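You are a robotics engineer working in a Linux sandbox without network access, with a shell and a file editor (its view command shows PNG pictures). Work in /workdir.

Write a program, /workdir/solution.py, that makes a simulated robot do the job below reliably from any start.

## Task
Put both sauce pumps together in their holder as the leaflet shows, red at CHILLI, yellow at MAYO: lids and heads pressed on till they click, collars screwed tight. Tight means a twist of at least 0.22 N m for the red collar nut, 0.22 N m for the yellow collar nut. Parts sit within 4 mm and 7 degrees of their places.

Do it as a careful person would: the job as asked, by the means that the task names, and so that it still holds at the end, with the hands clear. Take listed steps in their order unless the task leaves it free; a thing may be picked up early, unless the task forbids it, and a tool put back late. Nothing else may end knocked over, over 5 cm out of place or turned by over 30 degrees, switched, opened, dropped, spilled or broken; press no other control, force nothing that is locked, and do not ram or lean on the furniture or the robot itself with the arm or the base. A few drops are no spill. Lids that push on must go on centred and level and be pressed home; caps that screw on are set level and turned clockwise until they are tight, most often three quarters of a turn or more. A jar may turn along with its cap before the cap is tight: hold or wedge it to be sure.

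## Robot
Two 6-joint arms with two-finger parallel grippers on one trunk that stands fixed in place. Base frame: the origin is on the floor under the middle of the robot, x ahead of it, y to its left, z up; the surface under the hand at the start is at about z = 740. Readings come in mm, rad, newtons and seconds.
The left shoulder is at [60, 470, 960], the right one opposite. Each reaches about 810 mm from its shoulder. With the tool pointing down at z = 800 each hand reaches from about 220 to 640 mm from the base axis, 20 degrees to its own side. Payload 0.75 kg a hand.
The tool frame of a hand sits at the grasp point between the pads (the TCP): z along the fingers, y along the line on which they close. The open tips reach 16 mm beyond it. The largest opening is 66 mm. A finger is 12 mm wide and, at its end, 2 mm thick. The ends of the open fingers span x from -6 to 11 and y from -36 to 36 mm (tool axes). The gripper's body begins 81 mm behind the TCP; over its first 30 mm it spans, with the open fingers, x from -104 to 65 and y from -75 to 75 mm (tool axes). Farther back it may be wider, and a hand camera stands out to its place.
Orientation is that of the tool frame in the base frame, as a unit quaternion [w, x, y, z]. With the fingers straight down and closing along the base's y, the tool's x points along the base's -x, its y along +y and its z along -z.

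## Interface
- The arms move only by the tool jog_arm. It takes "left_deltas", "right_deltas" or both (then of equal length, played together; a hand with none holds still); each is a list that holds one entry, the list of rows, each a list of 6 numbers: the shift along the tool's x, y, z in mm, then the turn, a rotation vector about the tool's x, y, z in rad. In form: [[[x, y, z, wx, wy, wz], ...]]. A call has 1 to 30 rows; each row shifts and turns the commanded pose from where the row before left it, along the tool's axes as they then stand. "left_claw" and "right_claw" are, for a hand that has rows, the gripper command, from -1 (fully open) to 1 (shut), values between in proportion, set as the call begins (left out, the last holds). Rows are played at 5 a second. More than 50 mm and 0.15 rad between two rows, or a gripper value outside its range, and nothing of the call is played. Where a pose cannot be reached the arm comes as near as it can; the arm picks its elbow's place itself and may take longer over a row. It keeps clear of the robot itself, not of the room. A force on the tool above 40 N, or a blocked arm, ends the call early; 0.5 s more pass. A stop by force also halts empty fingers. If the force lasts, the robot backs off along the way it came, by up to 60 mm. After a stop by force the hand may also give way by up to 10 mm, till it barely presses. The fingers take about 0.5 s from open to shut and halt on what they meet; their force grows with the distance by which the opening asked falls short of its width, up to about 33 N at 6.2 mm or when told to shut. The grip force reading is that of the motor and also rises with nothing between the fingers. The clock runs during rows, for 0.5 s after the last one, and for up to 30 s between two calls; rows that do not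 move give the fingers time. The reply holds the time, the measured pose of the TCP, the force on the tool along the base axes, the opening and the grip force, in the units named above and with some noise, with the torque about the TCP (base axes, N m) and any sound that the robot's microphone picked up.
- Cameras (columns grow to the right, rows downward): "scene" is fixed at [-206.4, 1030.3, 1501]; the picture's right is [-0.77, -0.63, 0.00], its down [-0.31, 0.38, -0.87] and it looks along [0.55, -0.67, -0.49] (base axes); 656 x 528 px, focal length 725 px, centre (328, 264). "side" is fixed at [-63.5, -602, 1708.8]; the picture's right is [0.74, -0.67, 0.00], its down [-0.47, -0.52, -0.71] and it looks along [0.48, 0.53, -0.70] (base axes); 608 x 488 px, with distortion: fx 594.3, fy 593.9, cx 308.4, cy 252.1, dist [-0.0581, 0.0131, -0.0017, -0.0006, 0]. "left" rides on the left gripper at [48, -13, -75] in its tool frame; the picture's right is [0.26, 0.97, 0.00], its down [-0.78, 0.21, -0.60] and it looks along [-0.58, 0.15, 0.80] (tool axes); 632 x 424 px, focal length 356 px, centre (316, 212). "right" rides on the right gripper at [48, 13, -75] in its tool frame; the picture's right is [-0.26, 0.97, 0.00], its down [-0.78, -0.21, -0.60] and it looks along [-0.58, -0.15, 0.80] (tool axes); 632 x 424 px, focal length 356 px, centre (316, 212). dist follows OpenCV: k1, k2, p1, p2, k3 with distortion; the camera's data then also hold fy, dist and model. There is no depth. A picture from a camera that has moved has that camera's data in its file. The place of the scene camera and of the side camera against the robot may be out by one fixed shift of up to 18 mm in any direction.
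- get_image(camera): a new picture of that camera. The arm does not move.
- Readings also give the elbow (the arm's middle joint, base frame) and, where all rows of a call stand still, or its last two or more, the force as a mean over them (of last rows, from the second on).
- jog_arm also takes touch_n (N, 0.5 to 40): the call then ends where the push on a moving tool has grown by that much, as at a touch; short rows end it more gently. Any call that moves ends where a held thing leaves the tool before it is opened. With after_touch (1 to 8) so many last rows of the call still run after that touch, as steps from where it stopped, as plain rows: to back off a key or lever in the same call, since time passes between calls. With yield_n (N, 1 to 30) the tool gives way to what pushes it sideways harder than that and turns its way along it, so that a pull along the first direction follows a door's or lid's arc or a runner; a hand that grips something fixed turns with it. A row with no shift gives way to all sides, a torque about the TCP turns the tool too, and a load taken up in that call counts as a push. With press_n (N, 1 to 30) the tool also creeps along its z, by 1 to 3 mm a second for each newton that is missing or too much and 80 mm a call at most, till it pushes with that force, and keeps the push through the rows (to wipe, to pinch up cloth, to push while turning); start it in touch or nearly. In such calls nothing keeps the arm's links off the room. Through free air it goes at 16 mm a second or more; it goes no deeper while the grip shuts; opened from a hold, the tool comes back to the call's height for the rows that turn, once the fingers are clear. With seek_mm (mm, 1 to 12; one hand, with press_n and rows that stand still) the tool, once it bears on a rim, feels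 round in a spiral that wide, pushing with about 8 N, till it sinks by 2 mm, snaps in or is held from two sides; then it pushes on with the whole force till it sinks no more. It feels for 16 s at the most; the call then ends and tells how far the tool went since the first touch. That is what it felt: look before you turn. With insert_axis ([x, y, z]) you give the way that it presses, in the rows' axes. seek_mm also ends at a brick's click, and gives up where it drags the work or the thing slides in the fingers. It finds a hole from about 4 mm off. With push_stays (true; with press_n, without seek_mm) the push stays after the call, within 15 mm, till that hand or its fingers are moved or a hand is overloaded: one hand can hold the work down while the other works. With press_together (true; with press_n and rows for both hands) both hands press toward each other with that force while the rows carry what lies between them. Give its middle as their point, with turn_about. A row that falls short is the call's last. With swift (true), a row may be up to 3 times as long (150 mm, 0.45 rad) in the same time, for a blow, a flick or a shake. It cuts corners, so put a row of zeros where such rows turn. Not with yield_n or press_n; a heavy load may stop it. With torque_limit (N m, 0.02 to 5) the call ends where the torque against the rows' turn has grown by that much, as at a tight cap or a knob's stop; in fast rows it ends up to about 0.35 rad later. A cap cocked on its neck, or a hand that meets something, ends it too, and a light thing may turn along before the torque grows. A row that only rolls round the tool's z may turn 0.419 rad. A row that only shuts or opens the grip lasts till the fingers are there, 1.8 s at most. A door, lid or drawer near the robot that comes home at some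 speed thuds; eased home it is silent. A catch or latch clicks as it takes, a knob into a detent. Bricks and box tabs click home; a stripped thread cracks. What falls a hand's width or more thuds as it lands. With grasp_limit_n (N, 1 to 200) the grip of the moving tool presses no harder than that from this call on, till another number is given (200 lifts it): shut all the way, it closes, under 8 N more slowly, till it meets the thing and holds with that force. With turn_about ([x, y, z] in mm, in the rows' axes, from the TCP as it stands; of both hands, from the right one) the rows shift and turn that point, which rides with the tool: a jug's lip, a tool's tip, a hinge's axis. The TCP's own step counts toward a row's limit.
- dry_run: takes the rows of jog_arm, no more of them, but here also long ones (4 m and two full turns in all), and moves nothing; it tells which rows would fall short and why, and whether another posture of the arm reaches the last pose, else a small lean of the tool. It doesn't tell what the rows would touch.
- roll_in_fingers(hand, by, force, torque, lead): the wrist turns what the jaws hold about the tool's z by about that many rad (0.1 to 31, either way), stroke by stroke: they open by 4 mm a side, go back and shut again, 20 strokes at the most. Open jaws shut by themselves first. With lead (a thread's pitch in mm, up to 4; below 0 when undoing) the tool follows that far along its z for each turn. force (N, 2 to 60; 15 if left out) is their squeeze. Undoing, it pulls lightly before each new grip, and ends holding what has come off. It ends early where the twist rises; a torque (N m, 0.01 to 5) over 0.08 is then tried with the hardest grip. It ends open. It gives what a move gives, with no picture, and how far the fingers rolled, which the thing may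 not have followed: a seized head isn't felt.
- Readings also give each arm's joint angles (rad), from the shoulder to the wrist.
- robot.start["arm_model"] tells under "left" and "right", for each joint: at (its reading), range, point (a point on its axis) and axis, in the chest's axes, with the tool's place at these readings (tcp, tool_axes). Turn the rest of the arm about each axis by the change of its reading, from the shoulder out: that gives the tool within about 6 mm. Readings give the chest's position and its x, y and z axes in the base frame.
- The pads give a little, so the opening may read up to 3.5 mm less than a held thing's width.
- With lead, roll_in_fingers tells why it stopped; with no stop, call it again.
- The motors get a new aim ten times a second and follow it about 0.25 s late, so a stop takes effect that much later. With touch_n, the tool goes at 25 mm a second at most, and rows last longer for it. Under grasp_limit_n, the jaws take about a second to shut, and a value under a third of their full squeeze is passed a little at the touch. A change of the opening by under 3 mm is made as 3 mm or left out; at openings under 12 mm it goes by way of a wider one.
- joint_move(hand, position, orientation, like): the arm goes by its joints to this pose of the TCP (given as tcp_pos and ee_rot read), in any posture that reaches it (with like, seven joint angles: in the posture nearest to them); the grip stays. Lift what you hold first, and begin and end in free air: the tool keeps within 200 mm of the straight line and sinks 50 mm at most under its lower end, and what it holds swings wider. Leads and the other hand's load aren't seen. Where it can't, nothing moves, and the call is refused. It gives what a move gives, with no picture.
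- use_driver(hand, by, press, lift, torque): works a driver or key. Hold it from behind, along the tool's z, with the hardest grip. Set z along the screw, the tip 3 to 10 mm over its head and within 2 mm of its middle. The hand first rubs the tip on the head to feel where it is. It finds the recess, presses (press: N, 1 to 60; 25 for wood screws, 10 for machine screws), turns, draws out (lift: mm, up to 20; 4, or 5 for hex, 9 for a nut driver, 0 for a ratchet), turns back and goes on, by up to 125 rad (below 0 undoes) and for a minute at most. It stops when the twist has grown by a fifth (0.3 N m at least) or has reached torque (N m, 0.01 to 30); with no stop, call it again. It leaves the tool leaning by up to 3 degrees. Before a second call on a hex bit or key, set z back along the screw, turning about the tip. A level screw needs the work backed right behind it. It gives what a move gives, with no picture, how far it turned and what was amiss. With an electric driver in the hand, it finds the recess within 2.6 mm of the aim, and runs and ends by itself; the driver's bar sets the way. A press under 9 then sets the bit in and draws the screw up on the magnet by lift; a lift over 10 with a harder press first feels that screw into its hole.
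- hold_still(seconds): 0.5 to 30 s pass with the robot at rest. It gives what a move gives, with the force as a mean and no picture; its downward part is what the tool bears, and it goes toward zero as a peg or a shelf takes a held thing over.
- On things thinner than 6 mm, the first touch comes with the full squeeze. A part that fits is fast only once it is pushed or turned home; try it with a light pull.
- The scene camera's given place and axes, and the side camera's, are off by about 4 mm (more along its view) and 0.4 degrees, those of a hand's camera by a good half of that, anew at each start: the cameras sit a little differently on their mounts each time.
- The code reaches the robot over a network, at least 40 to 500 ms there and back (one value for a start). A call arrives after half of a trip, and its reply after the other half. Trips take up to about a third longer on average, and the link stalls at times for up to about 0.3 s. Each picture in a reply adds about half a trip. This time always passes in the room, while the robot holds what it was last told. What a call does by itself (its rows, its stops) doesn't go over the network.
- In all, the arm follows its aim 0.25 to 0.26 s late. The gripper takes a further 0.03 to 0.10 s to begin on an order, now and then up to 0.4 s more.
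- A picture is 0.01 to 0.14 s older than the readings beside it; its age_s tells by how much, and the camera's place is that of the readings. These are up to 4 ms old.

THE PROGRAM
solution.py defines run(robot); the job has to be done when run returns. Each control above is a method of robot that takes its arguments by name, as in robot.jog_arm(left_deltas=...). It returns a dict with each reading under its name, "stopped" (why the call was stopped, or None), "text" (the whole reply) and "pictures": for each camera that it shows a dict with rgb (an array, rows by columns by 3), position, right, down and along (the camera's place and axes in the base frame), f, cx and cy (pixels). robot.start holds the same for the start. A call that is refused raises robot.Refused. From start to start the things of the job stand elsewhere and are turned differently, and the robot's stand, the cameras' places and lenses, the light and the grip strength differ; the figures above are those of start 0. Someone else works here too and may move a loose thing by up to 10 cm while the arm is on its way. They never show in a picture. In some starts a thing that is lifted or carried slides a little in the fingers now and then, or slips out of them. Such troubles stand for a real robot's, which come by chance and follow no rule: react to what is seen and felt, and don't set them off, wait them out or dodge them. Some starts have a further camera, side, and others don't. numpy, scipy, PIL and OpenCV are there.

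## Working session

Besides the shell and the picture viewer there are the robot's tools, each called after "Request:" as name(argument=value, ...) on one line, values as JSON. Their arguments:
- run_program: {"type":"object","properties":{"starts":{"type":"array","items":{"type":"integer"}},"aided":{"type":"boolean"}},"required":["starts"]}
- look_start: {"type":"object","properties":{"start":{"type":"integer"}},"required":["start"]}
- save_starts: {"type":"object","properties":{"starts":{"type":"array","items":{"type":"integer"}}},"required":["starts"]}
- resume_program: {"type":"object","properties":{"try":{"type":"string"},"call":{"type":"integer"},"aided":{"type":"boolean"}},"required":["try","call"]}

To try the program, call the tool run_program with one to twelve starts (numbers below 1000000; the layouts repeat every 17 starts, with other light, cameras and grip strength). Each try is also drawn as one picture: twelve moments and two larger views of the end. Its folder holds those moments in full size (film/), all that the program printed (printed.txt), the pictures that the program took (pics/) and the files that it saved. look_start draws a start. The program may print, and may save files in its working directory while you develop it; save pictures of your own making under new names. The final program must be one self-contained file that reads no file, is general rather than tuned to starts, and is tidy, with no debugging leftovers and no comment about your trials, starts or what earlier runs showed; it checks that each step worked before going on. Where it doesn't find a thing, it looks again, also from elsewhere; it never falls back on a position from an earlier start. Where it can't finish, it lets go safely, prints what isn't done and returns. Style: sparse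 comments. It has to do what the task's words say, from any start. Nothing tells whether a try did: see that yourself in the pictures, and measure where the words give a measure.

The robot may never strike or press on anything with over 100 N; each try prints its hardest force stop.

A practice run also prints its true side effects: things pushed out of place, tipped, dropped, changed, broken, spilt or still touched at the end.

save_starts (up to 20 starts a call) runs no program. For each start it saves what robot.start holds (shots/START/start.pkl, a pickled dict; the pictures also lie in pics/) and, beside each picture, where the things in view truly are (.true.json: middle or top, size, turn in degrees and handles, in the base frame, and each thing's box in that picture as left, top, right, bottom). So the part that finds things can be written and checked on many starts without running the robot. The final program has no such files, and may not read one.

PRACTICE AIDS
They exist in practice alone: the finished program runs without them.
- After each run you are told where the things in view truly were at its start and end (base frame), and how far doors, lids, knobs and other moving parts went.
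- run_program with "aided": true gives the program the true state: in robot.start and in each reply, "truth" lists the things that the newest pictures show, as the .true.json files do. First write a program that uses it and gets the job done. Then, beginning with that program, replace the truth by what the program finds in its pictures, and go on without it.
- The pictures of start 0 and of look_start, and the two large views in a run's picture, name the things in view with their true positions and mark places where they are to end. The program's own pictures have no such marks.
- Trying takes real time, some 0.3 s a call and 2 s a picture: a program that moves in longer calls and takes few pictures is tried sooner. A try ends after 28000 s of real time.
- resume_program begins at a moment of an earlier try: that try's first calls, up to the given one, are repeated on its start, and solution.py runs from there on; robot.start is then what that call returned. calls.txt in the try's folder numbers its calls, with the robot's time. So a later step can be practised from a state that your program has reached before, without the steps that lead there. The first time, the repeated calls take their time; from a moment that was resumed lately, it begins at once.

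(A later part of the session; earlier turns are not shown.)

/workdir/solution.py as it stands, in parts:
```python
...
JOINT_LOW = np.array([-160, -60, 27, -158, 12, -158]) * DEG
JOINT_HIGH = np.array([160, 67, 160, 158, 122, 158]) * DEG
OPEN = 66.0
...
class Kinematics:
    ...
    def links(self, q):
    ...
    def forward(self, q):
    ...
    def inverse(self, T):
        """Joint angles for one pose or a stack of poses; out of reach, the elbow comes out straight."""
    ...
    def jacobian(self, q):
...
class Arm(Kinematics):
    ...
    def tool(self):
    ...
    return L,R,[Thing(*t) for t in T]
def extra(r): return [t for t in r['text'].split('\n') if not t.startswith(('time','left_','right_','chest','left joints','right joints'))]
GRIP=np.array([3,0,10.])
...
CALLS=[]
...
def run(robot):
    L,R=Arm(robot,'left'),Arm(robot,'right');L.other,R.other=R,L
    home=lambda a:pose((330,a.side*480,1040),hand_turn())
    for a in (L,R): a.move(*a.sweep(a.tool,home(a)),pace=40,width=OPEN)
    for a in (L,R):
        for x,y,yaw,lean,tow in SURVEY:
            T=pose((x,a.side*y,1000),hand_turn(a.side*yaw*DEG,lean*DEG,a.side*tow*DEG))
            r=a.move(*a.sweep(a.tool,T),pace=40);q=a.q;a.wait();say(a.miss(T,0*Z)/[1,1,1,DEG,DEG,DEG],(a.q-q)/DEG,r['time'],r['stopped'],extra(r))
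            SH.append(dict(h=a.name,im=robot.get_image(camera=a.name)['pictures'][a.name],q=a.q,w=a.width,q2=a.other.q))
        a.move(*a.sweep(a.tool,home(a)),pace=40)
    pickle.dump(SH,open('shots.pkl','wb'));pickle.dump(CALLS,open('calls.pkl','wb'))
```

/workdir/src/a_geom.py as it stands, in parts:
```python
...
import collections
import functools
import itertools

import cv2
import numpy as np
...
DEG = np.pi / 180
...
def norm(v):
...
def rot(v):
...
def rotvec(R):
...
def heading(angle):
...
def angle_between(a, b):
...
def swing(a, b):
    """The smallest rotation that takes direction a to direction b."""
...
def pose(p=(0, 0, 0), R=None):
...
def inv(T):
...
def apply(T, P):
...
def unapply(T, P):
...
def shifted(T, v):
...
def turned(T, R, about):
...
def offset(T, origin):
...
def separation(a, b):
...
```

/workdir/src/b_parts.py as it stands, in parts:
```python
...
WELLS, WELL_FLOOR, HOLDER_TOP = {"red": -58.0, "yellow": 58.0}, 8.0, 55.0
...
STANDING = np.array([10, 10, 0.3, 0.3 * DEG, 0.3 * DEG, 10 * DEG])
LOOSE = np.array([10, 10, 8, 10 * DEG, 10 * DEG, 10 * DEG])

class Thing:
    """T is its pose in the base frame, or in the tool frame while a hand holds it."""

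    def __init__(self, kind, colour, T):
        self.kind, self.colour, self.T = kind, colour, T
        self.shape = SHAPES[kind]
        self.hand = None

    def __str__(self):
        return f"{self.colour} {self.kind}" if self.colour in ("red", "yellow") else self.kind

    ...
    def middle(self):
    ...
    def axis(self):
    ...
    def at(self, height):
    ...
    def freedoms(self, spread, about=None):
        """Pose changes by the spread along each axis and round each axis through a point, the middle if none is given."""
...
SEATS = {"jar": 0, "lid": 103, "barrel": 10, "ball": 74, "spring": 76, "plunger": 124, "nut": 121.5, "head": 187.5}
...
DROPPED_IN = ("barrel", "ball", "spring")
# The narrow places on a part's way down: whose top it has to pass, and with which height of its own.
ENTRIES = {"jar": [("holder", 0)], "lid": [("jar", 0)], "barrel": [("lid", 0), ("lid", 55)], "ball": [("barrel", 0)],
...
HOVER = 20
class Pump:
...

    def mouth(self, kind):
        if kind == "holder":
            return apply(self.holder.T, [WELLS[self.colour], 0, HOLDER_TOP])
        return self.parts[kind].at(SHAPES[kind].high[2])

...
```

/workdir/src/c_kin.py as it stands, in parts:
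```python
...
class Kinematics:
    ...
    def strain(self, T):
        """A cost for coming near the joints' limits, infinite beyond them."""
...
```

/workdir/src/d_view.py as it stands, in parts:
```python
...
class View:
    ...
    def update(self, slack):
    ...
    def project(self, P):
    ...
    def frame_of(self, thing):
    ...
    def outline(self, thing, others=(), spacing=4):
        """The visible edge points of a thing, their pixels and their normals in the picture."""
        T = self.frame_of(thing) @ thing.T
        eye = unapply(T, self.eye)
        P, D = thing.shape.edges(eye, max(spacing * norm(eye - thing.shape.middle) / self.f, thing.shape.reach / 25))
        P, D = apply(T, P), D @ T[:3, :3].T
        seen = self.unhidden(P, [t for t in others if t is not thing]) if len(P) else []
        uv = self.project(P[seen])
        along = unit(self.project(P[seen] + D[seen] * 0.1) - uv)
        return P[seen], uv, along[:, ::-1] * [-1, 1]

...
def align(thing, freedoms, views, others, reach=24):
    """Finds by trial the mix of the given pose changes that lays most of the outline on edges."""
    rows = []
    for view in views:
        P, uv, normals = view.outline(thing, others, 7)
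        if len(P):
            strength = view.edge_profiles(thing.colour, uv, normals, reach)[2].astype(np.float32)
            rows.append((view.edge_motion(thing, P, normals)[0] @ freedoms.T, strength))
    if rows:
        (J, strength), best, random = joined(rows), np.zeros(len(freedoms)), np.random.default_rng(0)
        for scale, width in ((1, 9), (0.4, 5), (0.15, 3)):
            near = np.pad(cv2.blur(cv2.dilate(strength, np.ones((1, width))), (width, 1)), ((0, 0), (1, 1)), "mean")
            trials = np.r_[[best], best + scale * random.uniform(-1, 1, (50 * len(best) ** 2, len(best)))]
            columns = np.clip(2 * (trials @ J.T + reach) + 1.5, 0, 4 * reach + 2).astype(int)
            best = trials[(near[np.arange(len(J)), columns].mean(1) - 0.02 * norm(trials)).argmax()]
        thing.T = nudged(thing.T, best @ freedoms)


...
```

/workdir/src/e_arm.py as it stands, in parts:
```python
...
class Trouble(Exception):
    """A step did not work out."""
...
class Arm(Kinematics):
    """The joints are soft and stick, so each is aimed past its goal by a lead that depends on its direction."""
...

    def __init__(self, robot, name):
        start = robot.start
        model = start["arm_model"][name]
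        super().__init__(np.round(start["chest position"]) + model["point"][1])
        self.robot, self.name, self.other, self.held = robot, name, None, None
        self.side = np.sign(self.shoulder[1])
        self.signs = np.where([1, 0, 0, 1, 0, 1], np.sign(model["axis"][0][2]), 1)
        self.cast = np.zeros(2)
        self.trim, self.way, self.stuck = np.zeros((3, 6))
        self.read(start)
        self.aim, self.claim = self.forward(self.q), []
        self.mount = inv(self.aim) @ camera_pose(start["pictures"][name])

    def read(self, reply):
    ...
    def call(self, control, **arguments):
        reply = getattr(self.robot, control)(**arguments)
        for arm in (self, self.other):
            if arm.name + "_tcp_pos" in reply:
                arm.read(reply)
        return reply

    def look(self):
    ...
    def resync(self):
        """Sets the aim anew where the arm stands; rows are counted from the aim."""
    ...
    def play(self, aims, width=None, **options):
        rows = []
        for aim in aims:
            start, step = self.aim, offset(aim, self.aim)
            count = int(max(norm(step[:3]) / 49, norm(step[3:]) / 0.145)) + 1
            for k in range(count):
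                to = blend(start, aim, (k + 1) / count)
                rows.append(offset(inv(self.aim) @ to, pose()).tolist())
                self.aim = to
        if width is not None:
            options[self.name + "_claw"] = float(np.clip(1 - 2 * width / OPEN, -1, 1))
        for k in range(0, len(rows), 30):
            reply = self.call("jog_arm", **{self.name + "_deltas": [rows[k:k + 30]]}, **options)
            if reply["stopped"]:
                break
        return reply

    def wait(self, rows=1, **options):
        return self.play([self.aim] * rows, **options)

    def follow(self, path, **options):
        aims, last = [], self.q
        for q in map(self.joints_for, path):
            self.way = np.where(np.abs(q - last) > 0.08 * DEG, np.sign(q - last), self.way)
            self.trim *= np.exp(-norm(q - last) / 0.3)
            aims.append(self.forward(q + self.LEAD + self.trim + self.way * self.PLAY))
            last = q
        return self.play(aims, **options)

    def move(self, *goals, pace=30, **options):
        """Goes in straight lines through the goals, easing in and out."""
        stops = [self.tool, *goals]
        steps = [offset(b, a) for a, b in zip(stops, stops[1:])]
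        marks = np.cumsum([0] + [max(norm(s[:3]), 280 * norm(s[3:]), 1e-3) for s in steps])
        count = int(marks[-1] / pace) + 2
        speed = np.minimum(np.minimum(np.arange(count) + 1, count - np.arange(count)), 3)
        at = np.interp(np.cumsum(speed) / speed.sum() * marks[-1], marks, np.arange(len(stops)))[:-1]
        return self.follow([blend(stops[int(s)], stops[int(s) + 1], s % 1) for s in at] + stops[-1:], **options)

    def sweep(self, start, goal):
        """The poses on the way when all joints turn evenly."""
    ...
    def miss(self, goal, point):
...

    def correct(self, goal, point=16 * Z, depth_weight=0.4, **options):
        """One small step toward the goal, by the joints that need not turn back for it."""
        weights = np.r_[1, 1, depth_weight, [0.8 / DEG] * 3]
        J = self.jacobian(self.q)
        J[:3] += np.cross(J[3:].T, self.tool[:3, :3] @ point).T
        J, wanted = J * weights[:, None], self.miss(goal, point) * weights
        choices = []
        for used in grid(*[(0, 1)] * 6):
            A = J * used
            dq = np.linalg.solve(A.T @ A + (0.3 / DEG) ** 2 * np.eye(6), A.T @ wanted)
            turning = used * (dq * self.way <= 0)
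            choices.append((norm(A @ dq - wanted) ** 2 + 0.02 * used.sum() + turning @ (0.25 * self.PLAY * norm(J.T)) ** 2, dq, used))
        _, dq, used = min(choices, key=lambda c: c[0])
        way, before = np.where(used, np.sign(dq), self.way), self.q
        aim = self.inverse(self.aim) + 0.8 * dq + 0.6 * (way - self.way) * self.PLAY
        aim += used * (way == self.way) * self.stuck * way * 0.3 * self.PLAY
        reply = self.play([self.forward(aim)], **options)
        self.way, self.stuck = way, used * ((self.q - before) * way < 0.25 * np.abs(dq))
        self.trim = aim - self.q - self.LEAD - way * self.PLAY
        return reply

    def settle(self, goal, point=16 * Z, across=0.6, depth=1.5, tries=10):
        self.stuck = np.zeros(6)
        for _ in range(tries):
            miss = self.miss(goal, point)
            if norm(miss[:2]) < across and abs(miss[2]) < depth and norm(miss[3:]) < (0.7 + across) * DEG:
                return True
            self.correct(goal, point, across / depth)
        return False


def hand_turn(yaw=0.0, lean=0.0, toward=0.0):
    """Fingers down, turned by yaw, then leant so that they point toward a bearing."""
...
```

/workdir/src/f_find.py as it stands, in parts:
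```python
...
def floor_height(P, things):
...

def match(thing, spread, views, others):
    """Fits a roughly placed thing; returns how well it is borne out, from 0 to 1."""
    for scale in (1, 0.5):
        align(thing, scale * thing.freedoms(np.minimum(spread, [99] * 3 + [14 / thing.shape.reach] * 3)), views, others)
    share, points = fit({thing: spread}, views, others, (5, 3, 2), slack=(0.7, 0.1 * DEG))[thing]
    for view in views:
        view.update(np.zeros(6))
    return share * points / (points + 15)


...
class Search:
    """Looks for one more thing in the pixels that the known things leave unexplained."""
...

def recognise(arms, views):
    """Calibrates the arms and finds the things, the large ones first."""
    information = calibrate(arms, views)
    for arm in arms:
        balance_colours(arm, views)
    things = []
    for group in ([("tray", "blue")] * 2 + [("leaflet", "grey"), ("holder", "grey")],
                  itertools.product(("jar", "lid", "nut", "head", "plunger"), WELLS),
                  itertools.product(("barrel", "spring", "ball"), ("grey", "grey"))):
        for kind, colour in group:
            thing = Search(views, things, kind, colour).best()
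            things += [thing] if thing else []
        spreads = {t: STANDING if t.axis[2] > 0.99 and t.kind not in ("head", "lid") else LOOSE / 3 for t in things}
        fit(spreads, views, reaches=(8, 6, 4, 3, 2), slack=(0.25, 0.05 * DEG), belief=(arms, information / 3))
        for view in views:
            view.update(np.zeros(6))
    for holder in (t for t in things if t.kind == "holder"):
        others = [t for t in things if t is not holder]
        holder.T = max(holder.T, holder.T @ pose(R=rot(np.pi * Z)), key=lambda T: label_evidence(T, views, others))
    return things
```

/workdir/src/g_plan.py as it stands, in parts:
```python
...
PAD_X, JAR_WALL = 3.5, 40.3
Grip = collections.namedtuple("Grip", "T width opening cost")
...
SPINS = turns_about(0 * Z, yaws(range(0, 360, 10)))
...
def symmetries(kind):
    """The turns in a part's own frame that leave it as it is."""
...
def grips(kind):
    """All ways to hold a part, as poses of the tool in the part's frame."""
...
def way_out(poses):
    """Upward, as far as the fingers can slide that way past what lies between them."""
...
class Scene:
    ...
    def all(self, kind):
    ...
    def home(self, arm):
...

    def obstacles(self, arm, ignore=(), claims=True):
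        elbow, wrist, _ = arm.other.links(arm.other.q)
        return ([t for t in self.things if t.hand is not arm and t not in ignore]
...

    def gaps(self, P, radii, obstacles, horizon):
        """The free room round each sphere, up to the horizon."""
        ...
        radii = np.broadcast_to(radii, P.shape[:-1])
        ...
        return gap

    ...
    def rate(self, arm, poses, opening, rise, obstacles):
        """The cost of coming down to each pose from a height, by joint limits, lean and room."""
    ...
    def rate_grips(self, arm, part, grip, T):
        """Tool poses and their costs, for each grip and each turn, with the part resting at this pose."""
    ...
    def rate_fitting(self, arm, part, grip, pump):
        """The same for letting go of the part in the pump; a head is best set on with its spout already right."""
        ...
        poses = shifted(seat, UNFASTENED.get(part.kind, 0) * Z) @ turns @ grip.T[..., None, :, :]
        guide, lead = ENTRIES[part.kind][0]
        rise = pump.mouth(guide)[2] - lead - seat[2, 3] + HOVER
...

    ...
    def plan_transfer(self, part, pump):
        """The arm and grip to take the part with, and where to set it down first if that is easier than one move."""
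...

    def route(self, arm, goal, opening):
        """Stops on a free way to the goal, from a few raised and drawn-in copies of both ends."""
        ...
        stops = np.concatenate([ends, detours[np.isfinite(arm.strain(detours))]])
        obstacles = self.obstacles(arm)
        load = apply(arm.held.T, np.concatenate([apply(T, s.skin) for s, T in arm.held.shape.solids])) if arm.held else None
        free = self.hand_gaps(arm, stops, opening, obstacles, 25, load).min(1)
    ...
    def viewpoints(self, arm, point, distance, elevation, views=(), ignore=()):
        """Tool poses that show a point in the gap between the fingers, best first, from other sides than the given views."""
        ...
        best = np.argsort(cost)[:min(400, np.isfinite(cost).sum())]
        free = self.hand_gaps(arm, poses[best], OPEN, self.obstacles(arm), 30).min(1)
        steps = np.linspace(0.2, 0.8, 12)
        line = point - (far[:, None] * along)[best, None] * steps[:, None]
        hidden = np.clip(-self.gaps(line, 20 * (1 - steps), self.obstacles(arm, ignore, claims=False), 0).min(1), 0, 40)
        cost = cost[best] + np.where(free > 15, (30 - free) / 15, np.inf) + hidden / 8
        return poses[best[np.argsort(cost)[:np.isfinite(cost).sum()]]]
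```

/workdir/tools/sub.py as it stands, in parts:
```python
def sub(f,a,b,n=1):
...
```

```bash
cd /workdir && python3 - <<'E'
import sys; sys.path.insert(0,'/workdir/tools')
from sub import sub
f='src/b_parts.py'
s=open(f).read()
a=s.index("# The narrow places");b=s.index("HOVER = ")
s=s[:a]+'''# The narrow places on a part's way down: whose top it has to pass, with which height of its own, and how far off it may be.
ENTRIES = {"jar": [("holder", 0, 0.8)], "lid": [("jar", 0, 0.6)], "barrel": [("lid", 0, 4), ("lid", 55, 1)],
           "ball": [("barrel", 0, 1)], "spring": [("barrel", 0, 0.6)], "plunger": [("barrel", 0, 0.6)],
           "nut": [("plunger", 0, 4), ("plunger", 17.5, 0.6), ("barrel", 0, 0.6)], "head": [("plunger", 0, 0.6)]}
'''+s[b:]
open(f,'w').write(s)
sub(f,'''

class Thing:''','''SEATED = np.array([3, 3, 0.7, 1 * DEG, 1 * DEG, 1 * DEG])


class Thing:''')
sub(f,'        self.hand = None\n','        self.hand, self.grip, self.sure = None, None, kind != "ball"\n')
sub('src/g_plan.py','guide, lead = ENTRIES','guide, lead, _ = ENTRIES')
f='src/d_view.py'
sub(f,'''        eye = unapply(T, self.eye)
        P, D''','''        if thing.kind == "ball":
            T = pose(apply(T, thing.shape.middle) - thing.shape.middle)
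        eye = unapply(T, self.eye)
        P, D''')
sub(f,'    if rows:\n','    if sum(len(J) for J, _ in rows) > 10:\n')
f='src/f_find.py'
sub(f,'t.kind not in ("head", "lid")','t.kind != "head"')
f='src/e_arm.py'
sub(f,'''
    def __init__(self, robot, name):''','''    STIFFNESS = np.array([205, 205, 220, 35, 35, 35]) * 1000.0

    def __init__(self, robot, name):''')
sub(f,'self.aim, self.claim = self.forward(self.q), []','self.aim, self.claim, self.clicked = self.forward(self.q), [], False')
sub(f,'''                arm.read(reply)
''','''                arm.read(reply)
        self.clicked |= bool(re.search("heard:.*(snap|click)", reply["text"]))
''')
sub('src/a_geom.py','import itertools\n','import itertools\nimport re\n')
sub(f,'''        rows = []
        for aim in aims:
            start''','''        """Sends the joints to these aims in turn."""
        rows = []
        for aim in map(self.forward, np.clip(aims, JOINT_LOW - 1.5 * DEG, JOINT_HIGH + 2.5 * DEG)):
            start''')
sub(f,'''            if reply["stopped"]:
                break
        return reply
''','''            slipped = self.held if self.held and self.width < 0.6 * self.held.grip.width else None
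            if slipped or reply["stopped"]:
                self.resync()
                raise Trouble(reply["stopped"] or f"the {slipped} slipped out of the fingers")
''')
sub(f,'return self.play([self.aim] * rows, **options)','self.play([self.inverse(self.aim)] * rows, **options)')
sub(f,'def follow(self, path, **options):','def follow(self, path, force=None, **options):')
sub(f,'''            aims.append(self.forward(q + self.LEAD + self.trim + self.way * self.PLAY))
''','''            load = 0 if force is None else force @ self.jacobian(q)[:3] / self.STIFFNESS
            aims.append(q + self.LEAD + self.trim + self.way * self.PLAY + load)
''')
sub(f,'return self.play(aims, **options)','self.play(aims, **options)')
sub(f,'''        steps = [offset(b, a) for a, b in zip(stops, stops[1:])]
        marks = np.cumsum([0] + [max(norm(s[:3]), 280 * norm(s[3:]), 1e-3) for s in steps])
''','''        marks = np.cumsum([0] + [separation(a, b) + 1e-3 for a, b in itertools.pairwise(stops)])
''')
sub(f,'return self.follow([blend','self.follow([blend')
sub(f,'def correct(self, goal, point=16 * Z, depth_weight=0.4, **options):','def correct(self, goal, point, depth_weight):')
sub(f,'reply = self.play([self.forward(aim)], **options)','self.play([aim])')
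sub(f,'''way * self.PLAY
        return reply
''','''way * self.PLAY
''')
sub(f,'''                return True
            self.correct(goal, point, across / depth)
        return False
''','''                break
            if norm(miss[:3]) > 15:
                raise Trouble(f"the {self.name} arm does not get to its goal")
            self.correct(goal, point, across / depth)

    def descend(self, goal, point, give=6):
        """Lowers the tool till it is at the goal or lags behind its aim by give; returns the height that is left."""
        height = -self.miss(goal, point)[2]
        lag = 0
        while height > 0.8 and lag < give:
            level = max(height - 12, min(height - lag - 2, 0))
            self.follow([shifted(goal, h * Z) for h in np.linspace(height - lag, level, int((height - lag - level) / 3) + 2)[1:]])
            height = -self.miss(goal, point)[2]
            lag = max(height - level, 0)
        return height

    def let_go(self):
        self.held.T, self.held.hand, self.held = self.held.place, None, None
''')
E
cat > src/h_job.py <<'E'


# ---------------------------------------------------------------- the job

# Where the left hand takes its first pictures (x, y, yaw, lean, bearing of the lean); the right hand mirrors them.
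SURVEY = [(300, 500, -75, 0, 0), (500, 540, -75, 30, 30), (560, 560, -90, 10, 120), (580, 500, -60, 40, -90),
          (420, 20, -120, 20, -30), (280, 100, -15, 0, 0), (440, 100, 45, 0, 0), (540, 260, 75, 20, -60),
          (520, 300, 15, 10, 150), (280, 400, -15, 10, -120), (330, 480, 60, 0, 0)]
HELD = np.array([5, 1, 5, 1.5 * DEG, 8 * DEG, 1.5 * DEG])
SEEN = 0.27
PITCH, TIGHT = 3.0, 0.42


class Job(Scene):
    def __init__(self, robot):
        left, right = Arm(robot, "left"), Arm(robot, "right")
        left.other, right.other = right, left
        super().__init__([left, right])
        self.pumps = []

    def travel(self, arm, goal):
        width = None if arm.held else OPEN
        for stop in self.route(arm, goal, width or arm.width):
            arm.move(*arm.sweep(arm.tool, stop), pace=40, width=width)

    def park(self, arm):
        if separation(arm.tool, self.home(arm)) > 25:
            self.travel(arm, self.home(arm))

    def survey(self):
        views = []
        for arm in self.arms:
            self.park(arm.other)
            for x, y, yaw, lean, toward in SURVEY:
                self.travel(arm, pose((x, arm.side * y, 1000), hand_turn(arm.side * yaw * DEG, lean * DEG, arm.side * toward * DEG)))
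                views.append(arm.look())
        return views

    def look_at(self, arm, point, distance, elevation, views=(), ignore=()):
        for goal in self.viewpoints(arm, point, distance, elevation, views, ignore)[:30:10]:
            with contextlib.suppress(Trouble):
                self.travel(arm, goal)
                return [*views, arm.look()]
        return list(views)

    def nearest_arm(self, point):
        return min(self.arms, key=lambda arm: norm(point - arm.shoulder))

    def confirm(self, thing, spread, views):
        """Refits a thing where it is thought to be, if the views bear it out."""
        before = thing.T
        seen = match(thing, spread, views, self.things) > SEEN
        if not seen:
            thing.T = before
        return seen

    def locate(self, part):
        """Looks closely at a part; where it is missing, searches for it nearby and then all over the table."""
        views, others = [], [t for t in self.things if t is not part]
        for attempt in range(6):
            arm, close = self.nearest_arm(part.middle), []
            self.park(arm.other)
            for distance in (300, 170, 170):
                close = self.look_at(arm, part.middle, distance + part.shape.reach, 45 * DEG, close, [part])
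            if self.confirm(part, resting_spread(part), close):
                fit({t: STANDING / 3 for t in self.all("tray")}, close, self.things)
                part.sure = True
                return
            views += close + (self.survey() if attempt == 1 else [])
            if attempt and part.kind == "ball":
                others.append(Thing(part.kind, part.colour, part.T))
            part.T = (Search(views, others, part.kind, part.colour).best() or part).T
        raise Trouble(f"the {part} is nowhere to be seen")

    def choose(self, arm, poses, costs, inertia=0.1):
        """The cheapest pose, with a charge for turning the hand."""
        costs = costs + inertia * norm(rotvec(poses[:, :3, :3] @ arm.tool[:3, :3].T))
        if not np.isfinite(costs.min()):
            raise Trouble(f"the {arm.name} hand has no room there")
        return poses[costs.argmin()]

    def close_on(self, arm, goal, grip):
        up = way_out(goal)
        arm.move(shifted(goal, 22 * up), pace=15, width=grip.opening)
        arm.settle(shifted(goal, 22 * up), across=1.2, depth=3, tries=5)
        arm.move(goal, pace=8)
        arm.settle(goal, across=1.2, depth=1.2, tries=4)
        arm.wait(4, width=0)
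        if not -2 < arm.width - grip.width < 5:
            self.open_and_rise(arm, grip)
            raise Trouble(f"the {arm.name} hand missed its grip")

    def open_and_rise(self, arm, grip):
        here = arm.tool
        if arm.held:
            arm.let_go()
        arm.wait(3, width=grip.opening)
        arm.move(shifted(here, 45 * way_out(here)), pace=12)
        arm.claim = []

    def take(self, arm, part, grip):
        self.park(arm.other)
        part.sure, goal = False, self.choose(arm, *self.rate_grips(arm, part, grip, part.T))
        for _ in range(3):
            self.travel(arm, shifted(goal, 55 * way_out(goal)))
            if not self.confirm(part, resting_spread(part), [arm.look()]):
                raise Trouble(f"the {part} is no longer where it was")
            goal = self.choose(arm, *self.rate_grips(arm, part, grip, part.T), inertia=4)
            if separation(shifted(goal, 55 * way_out(goal)), arm.tool) < 35:
                break
        self.close_on(arm, goal, grip)
        part.T, part.hand, part.grip, arm.held = inv(grip.T), arm, grip, part
        arm.move(shifted(goal, 60 * Z), pace=12)

    def inspect(self, arm, point, below, count=2):
        """Measures the held part against the things below it, with the cameras of both hands."""
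        part, views = arm.held, [arm.look()]
        for _ in range(count):
            views = self.look_at(arm.other, point, 160 + part.shape.reach, 15 * DEG, views, [part, *below])
        views += [] if count else [arm.other.look()]
        spread = {"jar": LOOSE / 2, "ball": HELD * [0.5, 0.5, 0.5, 0.01, 0.01, 0.01]}.get(part.kind, HELD)
        pads, first, fits = np.array([PAD_X, 0, 10]), part.T, []
        for pivot in (0, -12, 12, -25, 25, -40, 40):
            part.T = turned(first, rot(pivot * DEG * Y), pads)
            fits.append((match(part, spread, views, self.things, pads), part.T))
            if fits[0][0] > 0.45:
                break
        share, part.T = max(fits, key=lambda f: f[0])
        if share < SEEN:
            part.T = first
        for thing in below:
            align(thing, thing.freedoms(SEATED), views, self.things)
        fit({part: spread, **{t: SEATED for t in below}}, views, self.things, slack=(1.2, 0.2 * DEG))

    def set_down(self, arm, place):
        part = arm.held
        for inertia in (0.1, 4):
            goal = self.choose(arm, *self.rate_grips(arm, part, part.grip._replace(T=inv(part.T)), place), inertia)
            self.travel(arm, shifted(goal, 30 * Z))
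            if inertia < 1:
                arm.claim = [goal]
                self.inspect(arm, part.middle, [], count=1)
                self.park(arm.other)
        point = apply(part.T, part.shape.middle)
        arm.move(shifted(goal, 5 * Z), pace=8)
        arm.settle(shifted(goal, 5 * Z), point, across=1.5, tries=4)
        arm.descend(shifted(goal, -1.5 * Z), point, give=2)
        self.open_and_rise(arm, part.grip)
        part.T, part.sure = place, place[2, 2] > 0.9

    def fitting(self, arm, pump, inertia=4):
        part = arm.held
        return self.choose(arm, *self.rate_fitting(arm, part, part.grip._replace(T=inv(part.T)), pump), inertia)

    def hover(self, arm, pump):
        part, guide = arm.held, ENTRIES[arm.held.kind][0][0]
        goal = self.fitting(arm, pump, inertia=0.1)
        for _ in range(3):
            self.park(arm.other)
            self.travel(arm, shifted(goal, pump.mouth(guide) + HOVER * Z - (goal @ part.T)[:3, 3]))
            arm.claim = [goal]
            self.inspect(arm, (2 * pump.mouth(guide) + part.middle) / 3, pump.in_sight())
            goal = self.fitting(arm, pump)
            if norm(offset(goal, arm.tool)[3:]) < 7 * DEG:
                return
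        raise Trouble(f"the {part} does not keep still in the fingers")

    def feed(self, arm, pump, guide, lead, play):
        """Tries the part on an opening, lifting it between tries, till it sinks in."""
        for attempt in range(12):
            if attempt % 3 == 2:
                self.inspect(arm, pump.mouth(guide), pump.in_sight())
            goal, point = self.fitting(arm, pump, inertia=40), apply(arm.held.T, lead * Z)
            gate = shifted(goal, pump.mouth(guide) - apply(goal, point) + 0.15 * attempt * heading(2.4 * attempt))
            above = shifted(gate, 3.5 * Z)
            arm.move(above, pace=8)
            arm.settle(above, point, across=play, depth=1 + play)
            if arm.descend(shifted(gate, max(goal[2, 3] - gate[2, 3], -7) * Z), point) < 3:
                return
            arm.move(shifted(gate, 9 * Z), pace=8)
        raise Trouble(f"the {arm.held} does not go past the {guide}")

    def press(self, arm, most):
        """Pushes down harder and harder till it clicks."""
        start = arm.tool
        for force in range(6, most + 1, 3):
            if not arm.clicked and arm.force[2] < 31:
                arm.follow([shifted(start, (arm.tool - start)[2, 3] * Z)], -force * Z)
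        arm.follow([arm.tool])

    def insert(self, arm, pump):
        part, arm.clicked = arm.held, False
        self.hover(arm, pump)
        for entry in ENTRIES[part.kind]:
            self.feed(arm, pump, *entry)
        mouth = pump.mouth(ENTRIES[part.kind][-1][0])
        for _ in range(4):
            if arm.descend(self.fitting(arm, pump, inertia=40), part.T[:3, 3]) < 3:
                break
            arm.move(shifted(arm.tool, 2 * Z))
            self.inspect(arm, mouth, pump.in_sight(), count=0)
        else:
            raise Trouble(f"the {part} sticks on its way down")
        if part.kind in ("lid", "head"):
            self.press(arm, 21)
        self.open_and_rise(arm, part.grip)

    def check_seat(self, arm, part, pump):
        """Returns how far the part stands above its seat."""
        seat, below = pump.seat(part.kind), [t for t in pump.in_sight() if t is not part]
        if part.kind in ("ball", "spring"):
            self.park(arm.other)
            views = self.look_at(arm, pump.mouth("barrel"), 130, 90 * DEG, ignore=below)
        else:
            views = self.look_at(arm.other, part.at(part.shape.high[2] - 10), 160 + part.shape.reach, 15 * DEG, [arm.look()], [part, *below])
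        if part.kind in DROPPED_IN:
            part.T = seat
        for thing in below:
            align(thing, thing.freedoms(SEATED), views, self.things)
        spread = np.array([3, 3, 3, 2 * DEG, 2 * DEG, 8 * DEG])
        seen = self.confirm(part, spread, views)
        fit({part: spread, **{t: SEATED for t in below}}, views, self.things, slack=(1.2, 0.2 * DEG))
        if part.kind in ("ball", "spring"):
            part.T = seat
        elif not seen or part.axis[2] < np.cos(6 * DEG):
            raise Trouble(f"the {part} does not sit in its place")
        return part.T[2, 3] - seat[2, 3]

    def stroke(self, part, angle):
        """Grips a seated part so that it can be turned by as much of the angle as may be; returns the arm and its poses."""
        arm, grip, goal, angle = self.plan_stroke(part, angle)
        self.park(arm.other)
        self.travel(arm, shifted(goal, 50 * Z))
        before = part.at(14)
        self.confirm(part, SEATED, [arm.look()])
        goal = shifted(goal, part.at(14) - before)
        self.close_on(arm, goal, grip)
        turns = np.linspace(0, angle, int(abs(angle) / (5 * DEG)) + 2)
        return arm, grip, np.array([turned(goal, rot(turn * Z), part.at(14)) for turn in turns]), angle

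    def screw(self, nut, turns):
        arm, grip, path, angle = self.stroke(nut, -2 * np.pi * turns)
        sink = PITCH * angle / (2 * np.pi) * Z
        path = shifted(path, np.linspace(0 * Z, sink, len(path)))
        for count in range(int(np.ceil(2 * np.pi * turns / -angle))):
            if count:
                arm.wait(3, width=OPEN)
                path = shifted(path, sink)
                arm.move(*path[::-1], pace=40)
                arm.settle(path[0], across=1.5, tries=3)
                arm.wait(3, width=0)
            arm.move(*path, pace=35, force=-3 * Z)
            arm.follow(path[-1:])
            nut.T = shifted(nut.T, sink)
        self.open_and_rise(arm, grip)
        return arm

    def tighten(self, nut):
        """Turns on while pressing the jar down and against the side of its well, so that it cannot turn along."""
        arm, grip, path, _ = self.stroke(nut, -2 * np.pi)
        pads, twists = unapply(path[0], nut.at(14)), []
        for step, goal in enumerate(path[1:]):
            goal = shifted(goal, -arm.miss(goal, pads)[:3] * [0.7, 0.7, 1])
            wedge = np.clip(step - 2, 0, 12)
            arm.follow([goal], wedge * goal[:3, 1] - min(3 * wedge, 9) * Z)
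            twists.append((arm.torque + np.cross(arm.tool[:3, 3] - apply(arm.tool, pads), arm.force) / 1000)[2])
            tight = wedge > 5 and min(twists[-2:]) - np.mean(twists[:3]) > TIGHT
            if tight:
                break
        arm.move(path[step + 1], pace=4)
        self.open_and_rise(arm, grip)
        return tight

    def fasten(self, arm, part, pump):
        height = self.check_seat(arm, part, pump)
        for _ in range(6):
            if part.kind == "nut":
                if height > 1.5:
                    arm = self.screw(part, min(height / PITCH, 3))
                elif self.tighten(part):
                    return
            elif part.kind in ("lid", "head") and not arm.clicked:
                raise Trouble(f"the {part} does not click")
            elif part.kind == "head":
                askew = rotvec(pump.seat("head")[:3, :3] @ part.T[:3, :3].T)[2]
                if abs(askew) < 2.5 * DEG:
                    return
                arm, grip, path, angle = self.stroke(part, askew)
                arm.move(*path, pace=25)
                part.T = turned(part.T, rot(angle * Z), part.at(14))
                self.open_and_rise(arm, grip)
                arm.clicked = True
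            elif height < 3.5:
                return
            else:
                break
            height = self.check_seat(arm, part, pump)
        raise Trouble(f"the {part} does not go home")

    def back_off(self):
        for arm in self.arms:
            arm.claim = []
            if arm.held and arm.width < 0.6 * arm.held.grip.width:
                part = arm.held
                arm.let_go()
                part.T = pose(np.r_[part.middle[:2], floor_height(part.middle[None], self.things)])
            if arm.tool[2, 3] < 1000 and np.isfinite(arm.strain(shifted(arm.tool, 50 * Z))):
                arm.move(shifted(arm.tool, 50 * Z), pace=12)

    def install(self, part, pump):
        place = None
        for _ in range(8):
            try:
                if not part.hand:
                    if not part.sure:
                        self.locate(part)
                    part.sure = False
                    arm, grip, place = self.plan_transfer(part, pump)
                    self.take(arm, part, grip)
                arm = part.hand
                if place is not None:
                    self.set_down(arm, place)
                    continue
                self.insert(arm, pump)
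                self.fasten(arm, part, pump)
                pump.parts[part.kind] = part
                return
            except Trouble as trouble:
                print(f"{trouble}; trying again")
                self.back_off()
        raise Trouble(f"the {part} could not be fitted")

    def assemble(self):
        for arm in self.arms:
            arm.resync()
        self.things = recognise(self.arms, self.survey())
        self.pumps = [Pump(colour, self.all("holder")[0]) for colour in WELLS]
        for kind, pump in itertools.product(SEATS, self.pumps):
            used = [p.parts.get(kind) for p in self.pumps]
            side = pump.mouth("holder")[1] - pump.holder.T[1, 3]
            parts = [t for t in self.all(kind) if t.colour in (pump.colour, "grey") and t not in used]
            self.install(max(parts, key=lambda t: side * t.middle[1]), pump)


def run(robot):
    job = Job(robot)
    try:
        job.assemble()
        print("Both pumps are assembled.")
    except Trouble as trouble:
        print(f"Not finished: {trouble}.")
    for arm in job.arms:
        job.park(arm)
E
python3 - <<'E'
import sys; sys.path.insert(0,'/workdir/tools')
from sub import sub
sub('src/a_geom.py','import functools\n','import contextlib\nimport functools\n')
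f='src/f_find.py'
sub(f,'def match(thing, spread, views, others):','''def resting_spread(thing):
    if thing.kind == "ball":
        return STANDING + 2 * np.r_[Z, 0 * Z]
    return STANDING if abs(thing.axis[2]) > 0.97 else LOOSE * [0.6, 0.6, 0.2, 0.3, 0.3, 0.6]


def match(thing, spread, views, others, about=None):''')
sub(f,'[14 / thing.shape.reach] * 3)), views','[14 / thing.shape.reach] * 3), about), views')
f='src/b_parts.py'
sub(f,'''    def mouth(self, kind):''','''    def in_sight(self):
        return [t for t in (self.holder, *self.parts.values()) if t.kind not in ("ball", "spring")][-4:]

    def mouth(self, kind):''')
f='src/g_plan.py'
sub(f,'''    def route(''','''    def plan_stroke(self, part, angle):
        """The arm, grip and first pose for turning a part about its axis, and how much of the angle one stroke does."""
        grip, steps = grips(part.kind), np.arange(min(int(abs(angle) / (10 * DEG)), 17) + 2)
        poses = turned(part.T, swing(part.axis, Z), part.at(14)) @ SPINS @ grip.T[:, None]
        cost = np.array([self.rate(arm, poses, grip.opening[:, None], 50, self.obstacles(arm, [part], other_arm=False))
                         for arm in self.arms]) + 3 * grip.cost[:, None]
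        arcs = (np.arange(len(symmetries(part.kind)))[:, None] + steps * (1 if angle > 0 else -1)) % len(SPINS)
        cost = np.maximum.accumulate(cost[..., arcs], -1)[..., 1:] + 0.3 * steps[-1] / steps[1:]
        arm, best, start, length = np.unravel_index(cost.argmin(), cost.shape)
        if not np.isfinite(cost.min()):
            raise Trouble(f"no hand has room to turn the {part}")
        angle = np.sign(angle) * min(abs(angle), (length + 1) * 10 * DEG)
        return self.arms[arm], Grip(*(column[best] for column in grip)), poses[best, start], angle

    def route(''')
s=open(f).read()
a=s.index('    def obstacles(');b=s.index('    def gaps(')
s=s[:a]+'''    def obstacles(self, arm, ignore=()):
        return [t for t in self.things if t.hand is not arm and t not in ignore]

    def limbs(self, arm, claimed=True):
        """An arm as obstacles, with the places that its hand is about to go to."""
        elbow, wrist, _ = arm.links(arm.q)
        return ([Thing("hand", "grey", T) for T in [arm.tool] + claimed * arm.claim]
                + [Thing("forearm", "grey", pose(elbow, swing(Z, wrist - elbow)))])

'''+s[b:]
open(f,'w').write(s)
sub(f,', other_arm=False','')
sub(f,'        obstacles = self.obstacles(arm)\n','        obstacles = self.obstacles(arm) + self.limbs(arm.other)\n')
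sub(f,'OPEN, self.obstacles(arm), 30)','OPEN, self.obstacles(arm) + self.limbs(arm.other), 30)')
sub(f,'''        hidden = np.clip(-self.gaps(line, 20 * (1 - steps), self.obstacles(arm, ignore, claims=False), 0).min(1), 0, 40)
''','''        hidden = -self.gaps(line, 20 * (1 - steps), self.obstacles(arm, ignore) + self.limbs(arm.other, False), 0).min(1)
''')
E
cat > exp/dbg.py <<'E'


# ======== debugging only
import pickle, sys, time, traceback, builtins, resource
np.set_printoptions(suppress=True,linewidth=200,precision=1)
LOG=open('log.txt','w',buffering=1);DEPTH=[0];STATE=dict(truth=None,t=0,n=0,pics=0,fits=0);CALLS=[]
def say(*a): builtins.print(f"{STATE['n']:4d} "+' '*DEPTH[0],*a,file=LOG)
def print(*a): builtins.print(*a);say('PRINT',*a)
def extra(r): return [t for t in r['text'].split('\n') if not t.startswith(('time','left_','right_','chest','left joints','right joints'))]
def lean_of(a): return angle_between(a.tool[:3,2],-Z)/DEG
def truth_of(t):
    c=[x for x in STATE['truth'] or [] if x['name'].endswith(t.kind) and (t.colour not in WELLS or x['name'].startswith(t.colour))]
    if not c: return ''
    x=min(c,key=lambda x:norm(np.array(x['centre'])-t.middle));return f"truth d{np.array(x['centre'])-t.middle} y{x['yaw']:.0f} t{x['tilt']}"
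_call=Arm.call
def call(self,control,**k):
    r=_call(self,control,**k);STATE.update(t=r['time'],n=STATE['n']+1)
    if r.get('truth'): STATE['truth']=r['truth']
    if extra(r) or r['stopped']: say('!!',self.name,control,r['stopped'],extra(r),self.tool[:3,3],self.width)
    CALLS.append(dict(n=STATE['n'],h=self.name,aim=self.inverse(self.aim),q=self.q,F=self.force,M=self.torque,t=r['time'],w=self.width,way=self.way,trim=self.trim.copy(),by=[f.name for f in traceback.extract_stack()[-9:-2] if f.name!='g']))
    if STATE.get('verbose'): say('  >',self.tool[:3,3],self.force,self.torque*100,self.width,*[truth_of(t) for t in STATE['verbose']])
    return r
Arm.call=call
_look=Arm.look
def look(self):
    v=_look(self);STATE['n']+=1;v.n=STATE['n'];return v
Arm.look=look
def pack(v): return dict(n=v.n,h=v.arm.name,q=v.q,mount=v.mount,f=v.f,centre=v.centre,other_tool=v.other_tool,clear=cv2.imencode('.png',v.clear)[1])
def crop(v,ts,things,n=300):
    t=ts[0];u=v.project(apply(v.frame_of(t)@t.T,t.shape.hull));u=np.clip(u,0,[632,424]);c=(u.min(0)+u.max(0))/2;s=n/((u.max(0)-u.min(0)).max()*1.3+70)
    M=np.array([[-s,0,n/2+s*c[0]],[0,-s,n/2+s*c[1]]]);o=cv2.warpAffine((255*(v.rgb[...,::-1]/255)**.7).astype(np.uint8),M,(n,n),flags=cv2.INTER_CUBIC)
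    for t,col in zip(ts,[(0,255,0)]+[(255,255,0)]*9):
        for x in v.outline(t,things,6)[1]: cv2.circle(o,tuple(np.rint((M[:,:2]@x+M[:,2])*16).astype(int)),11,col,-1,cv2.LINE_AA,4)
    cv2.putText(o,str(v.n),(3,14),0,.5,(255,0,255),1);return o
def snapshot(tag,ts,views,before):
    J=STATE['job'];os.makedirs('dbg',exist_ok=True);name=f"dbg/{STATE['n']:04d}_{tag}_{ts[0].kind}"
    if views: cv2.imwrite(name+'.jpg',np.hstack([crop(v,ts,J.things) for v in views[:3]]))
    pickle.dump(dict(views=[pack(v) for v in views],errors=[a.errors for a in J.arms],cast=[a.cast for a in J.arms],ts=[J.things.index(t) for t in ts],before=before,
        things=[(t.kind,t.colour,t.T,t.hand and t.hand.name) for t in J.things],truth=STATE['truth']),open(name+'.pkl','wb'))
_fit,_match=fit,match
def fit(spreads,views,*a,**k):
    by=sys._getframe(1).f_code.co_name;r=_fit(spreads,views,*a,**k)
    if by not in('match','recognise'):
        B=STATE['before'];J=STATE['job']
        say('fit',' | '.join(f"{t.kind} {r[t][0]:.2f}/{r[t][1]:.0f} d{offset(t.T,B[J.things.index(t)])/[1,1,1,DEG,DEG,DEG]}" for t in spreads),'slack',*[v.slack[:3] for v in views]);snapshot(by,list(spreads),views,B)
        if STATE['truth']: say('   ',' | '.join(f"{t.kind} T{angle_between(t.axis,Z)/DEG:.0f} {truth_of(t)}" for t in spreads))
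    return r
def match(t,spread,views,*a,**k):
    by=sys._getframe(1).f_code.co_name;b=t.T;r=_match(t,spread,views,*a,**k)
    if by!='best':
        say(f'match {t} {r:.2f} d{offset(t.T,b)/[1,1,1,DEG,DEG,DEG]}',truth_of(t))
        if by=='confirm': snapshot(by,[t],views,STATE['before'])
    return r
def wrap_method(cls,name,after=None):
    f=getattr(cls,name)
    def g(self,*a,**k):
        if cls is Job: STATE['job']=self;STATE['before']=[t.T for t in self.things]
        args=' '.join(x.name if isinstance(x,Arm) else str(x) for x in a if isinstance(x,(Arm,Thing,str,int,float)))
        if not after: say(name,args,f"[t={STATE['t']:.0f}]" if DEPTH[0]==0 else '')
        DEPTH[0]+=1;n=STATE['n']
        if name in VERBOSE:
            t=a[0] if isinstance(a[0],Thing) else a[0].held;STATE['verbose']=[x for x in self.things if t and x.colour==t.colour and x.kind in(t.kind,'lid')]
        try: r=f(self,*a,**k)
        finally:
            DEPTH[0]-=1
            if name in VERBOSE: STATE['verbose']=None
        if after: say(name,args,f"({STATE['n']-n})",after(self,a,k,r))
        return r
    setattr(cls,name,g)
VERBOSE=('tighten','press')
for _n in 'install locate take set_down insert feed press screw tighten survey back_off press_on'.split():
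    if hasattr(Job,_n): wrap_method(Job,_n)
wrap_method(Job,'inspect',lambda s,a,k,r:f'lean {lean_of(a[0]):.0f}')
wrap_method(Job,'confirm',lambda s,a,k,r:r)
wrap_method(Job,'check_seat',lambda s,a,k,r:f'{r:.1f}')
wrap_method(Job,'stroke',lambda s,a,k,r:f'{r[0].name} {r[3]/DEG:.0f}')
wrap_method(Job,'close_on',lambda s,a,k,r:f'w {a[0].width} lean {lean_of(a[0]):.0f} miss {a[0].miss(a[1],10*Z)[:3]}')
wrap_method(Arm,'settle',lambda s,a,k,r:s.miss(a[0],a[1] if len(a)>1 else 16*Z)/[1,1,1,DEG,DEG,DEG])
wrap_method(Arm,'descend',lambda s,a,k,r:f'{s.miss(a[0],a[1])[:3]} F{s.force} '+(truth_of(s.held) if s.held else ''))
wrap_method(Search,'best',lambda s,a,k,r:f'{r} {r.middle} {np.round(sorted(-100*f[0] for f in r.note)[:3])}' if r else None)
_install=Job.install
def install(self,part,pump):
    a=self.arms[0];a.wait();robot=a.robot
    for a in self.arms: a.robot=None
    os.makedirs('state',exist_ok=True)
    pickle.dump(dict(arms=[{k:v for k,v in vars(a).items() if k not in('other','held','robot')} for a in self.arms],things=[(t.kind,t.colour,t.T,t.sure) for t in self.things],
        pumps=[{k:self.things.index(t) for k,t in p.parts.items()} for p in self.pumps]),open(f"state/{STATE['n']}.pkl",'wb'))
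    for a in self.arms: a.robot=robot
    if part.kind==globals().get('STOP_AT'): raise Trouble('stop')
    _install(self,part,pump)
Job.install=install
_run=run
def run(robot):
    try: _run(robot)
    except Exception: say(traceback.format_exc());raise
    finally:
        pickle.dump(CALLS,open('calls.pkl','wb'));say(f"END t={STATE['t']:.0f} cpu={time.process_time():.0f} mem={resource.getrusage(0).ru_maxrss//1024}")
E
cat > tools/build.sh <<'E'
#!/bin/bash
cd /workdir; cat src/[a-y]_*.py "$@" > solution.py
python3 -m py_compile solution.py
E
tools/build.sh exp/dbg.py; python3 tools/plan.py 107 108 109 115 117 | tr ';' '\n' | grep -E 'barr|!!!|=='
```

```text
== 5 9s rjar L16>16 g10 c1 r11 o190/15/72
 rbarr L7>2 g9 c0 r11 R46>40 g10 c2 r11 o190/15/86
 ybarr R2>6 g10 c0 r11 R46>40 g10 c2 r11 o238/15/86
== 6 7s rjar L0>0 g10 c0 r11 R16>16 g10 c0 r11 o190/15/72
 rbarr R24>24 g10 c1 r11 o190/15/72
 ybarr L2>2 g8 c0 r11 L46>40 g10 c2 r11 o190/15/86
== 7 7s rjar L16>16 g10 c0 r11 R0>0 g10 c0 r11 o190/15/72
 rbarr R5>10 g8 c0 r11 R46>40 g10 c2 r11 o238/15/100
 ybarr L32>32 g10 c1 r11 o190/15/86
== 13 7s rjar L9>8 g10 c0 r11 o190/15/86
 rbarr L2>6 g10 c0 r11 L46>40 g10 c2 r11 o238/15/58
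 ybarr R17>10 g10 c0 r11 R46>40 g10 c2 r11 o190/15/86
== 15 8s rjar L0>0 g9 c0 r11 o190/15/86
 rbarr L16>16 g10 c0 r11 o238/15/86
 ybarr R12>26 g5 c1 r11 R46>40 g10 c2 r11 o237/15/58
```

Request:
run_program(starts=[11], aided=true)

```text
start 11: the program ran to its end; ended at 1348 s after 1113 calls; force stops 35, the hardest at 50 N; side effects: sp jar red is still touched; picture: runs/027_start11/film.png
truly, at the start (base frame, mm): twin pump holder middle [456.0, 29.0, 767.0], turned -115.0 degrees; red banded jar middle [661.0, 371.0, 803.0], turned -90.0 degrees; pump barrel middle [566.0, 385.0, 812.0], turned -90.0 degrees; valve ball middle [382.0, 221.0, 747.0], turned 105.0 degrees; return spring middle [519.0, 219.0, 772.0], turned 135.0 degrees; red plunger middle [579.0, -406.0, 786.0], turned -90.0 degrees; yellow banded jar middle [661.0, -319.0, 803.0], turned -90.0 degrees; pump barrel middle [566.0, -305.0, 812.0], turned -90.0 degrees; valve ball middle [389.0, -397.0, 747.0], turned 16.0 degrees; return spring middle [535.0, -469.0, 772.0], turned -89.0 degrees; yellow plunger middle [527.0, 327.0, 786.0], turned 42.0 degrees; red jar lid middle [670.0, -425.0, 762.0], turned -88.0 degrees; red collar nut middle [466.0, 383.0, 759.0], turned -90.0 degrees; red spout head middle [340.0, 282.0, 753.0], turned -94.0 degrees; yellow jar lid middle [661.0, 259.0, 762.0], turned -90.0 degrees; yellow collar nut middle [497.0, -314.0, 759.0], turned 163.0 degrees
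truly, at the end (base frame, mm): twin pump holder middle [481.0, 148.0, 767.0], turned -124.0 degrees; red banded jar middle [312.0, 528.0, 1001.0], turned -11.0 degrees; pump barrel middle [607.0, 444.0, 812.0], turned -104.0 degrees; valve ball middle [382.0, 221.0, 747.0], turned 105.0 degrees; return spring middle [522.0, 289.0, 772.0], turned 122.0 degrees; red plunger middle [579.0, -406.0, 786.0], turned -90.0 degrees; yellow banded jar middle [661.0, -319.0, 803.0], turned -90.0 degrees; pump barrel middle [566.0, -305.0, 812.0], turned -90.0 degrees; valve ball middle [389.0, -397.0, 747.0], turned 16.0 degrees; return spring middle [535.0, -469.0, 772.0], turned -89.0 degrees; yellow plunger middle [553.0, 392.0, 786.0], turned 29.0 degrees; red jar lid middle [670.0, -425.0, 762.0], turned -88.0 degrees; red collar nut middle [503.0, 455.0, 759.0], turned -102.0 degrees; red spout head middle [340.0, 282.0, 753.0], turned -94.0 degrees; yellow jar lid middle [668.0, 298.0, 762.0], turned -104.0 degrees; yellow collar nut middle [497.0, -314.0, 759.0], turned 163.0 degrees
the red jar does not go past the holder; trying again
the red jar does not go past the holder; trying again
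the red jar does not go past the holder; trying again
the red jar does not go past the holder; trying again
the red jar does not go past the holder; trying again
the red jar does not go past the holder; trying again
the left arm does not get to its goal; trying again
the left arm does not get to its goal; trying again
Not finished: the red jar could not be fitted.
```

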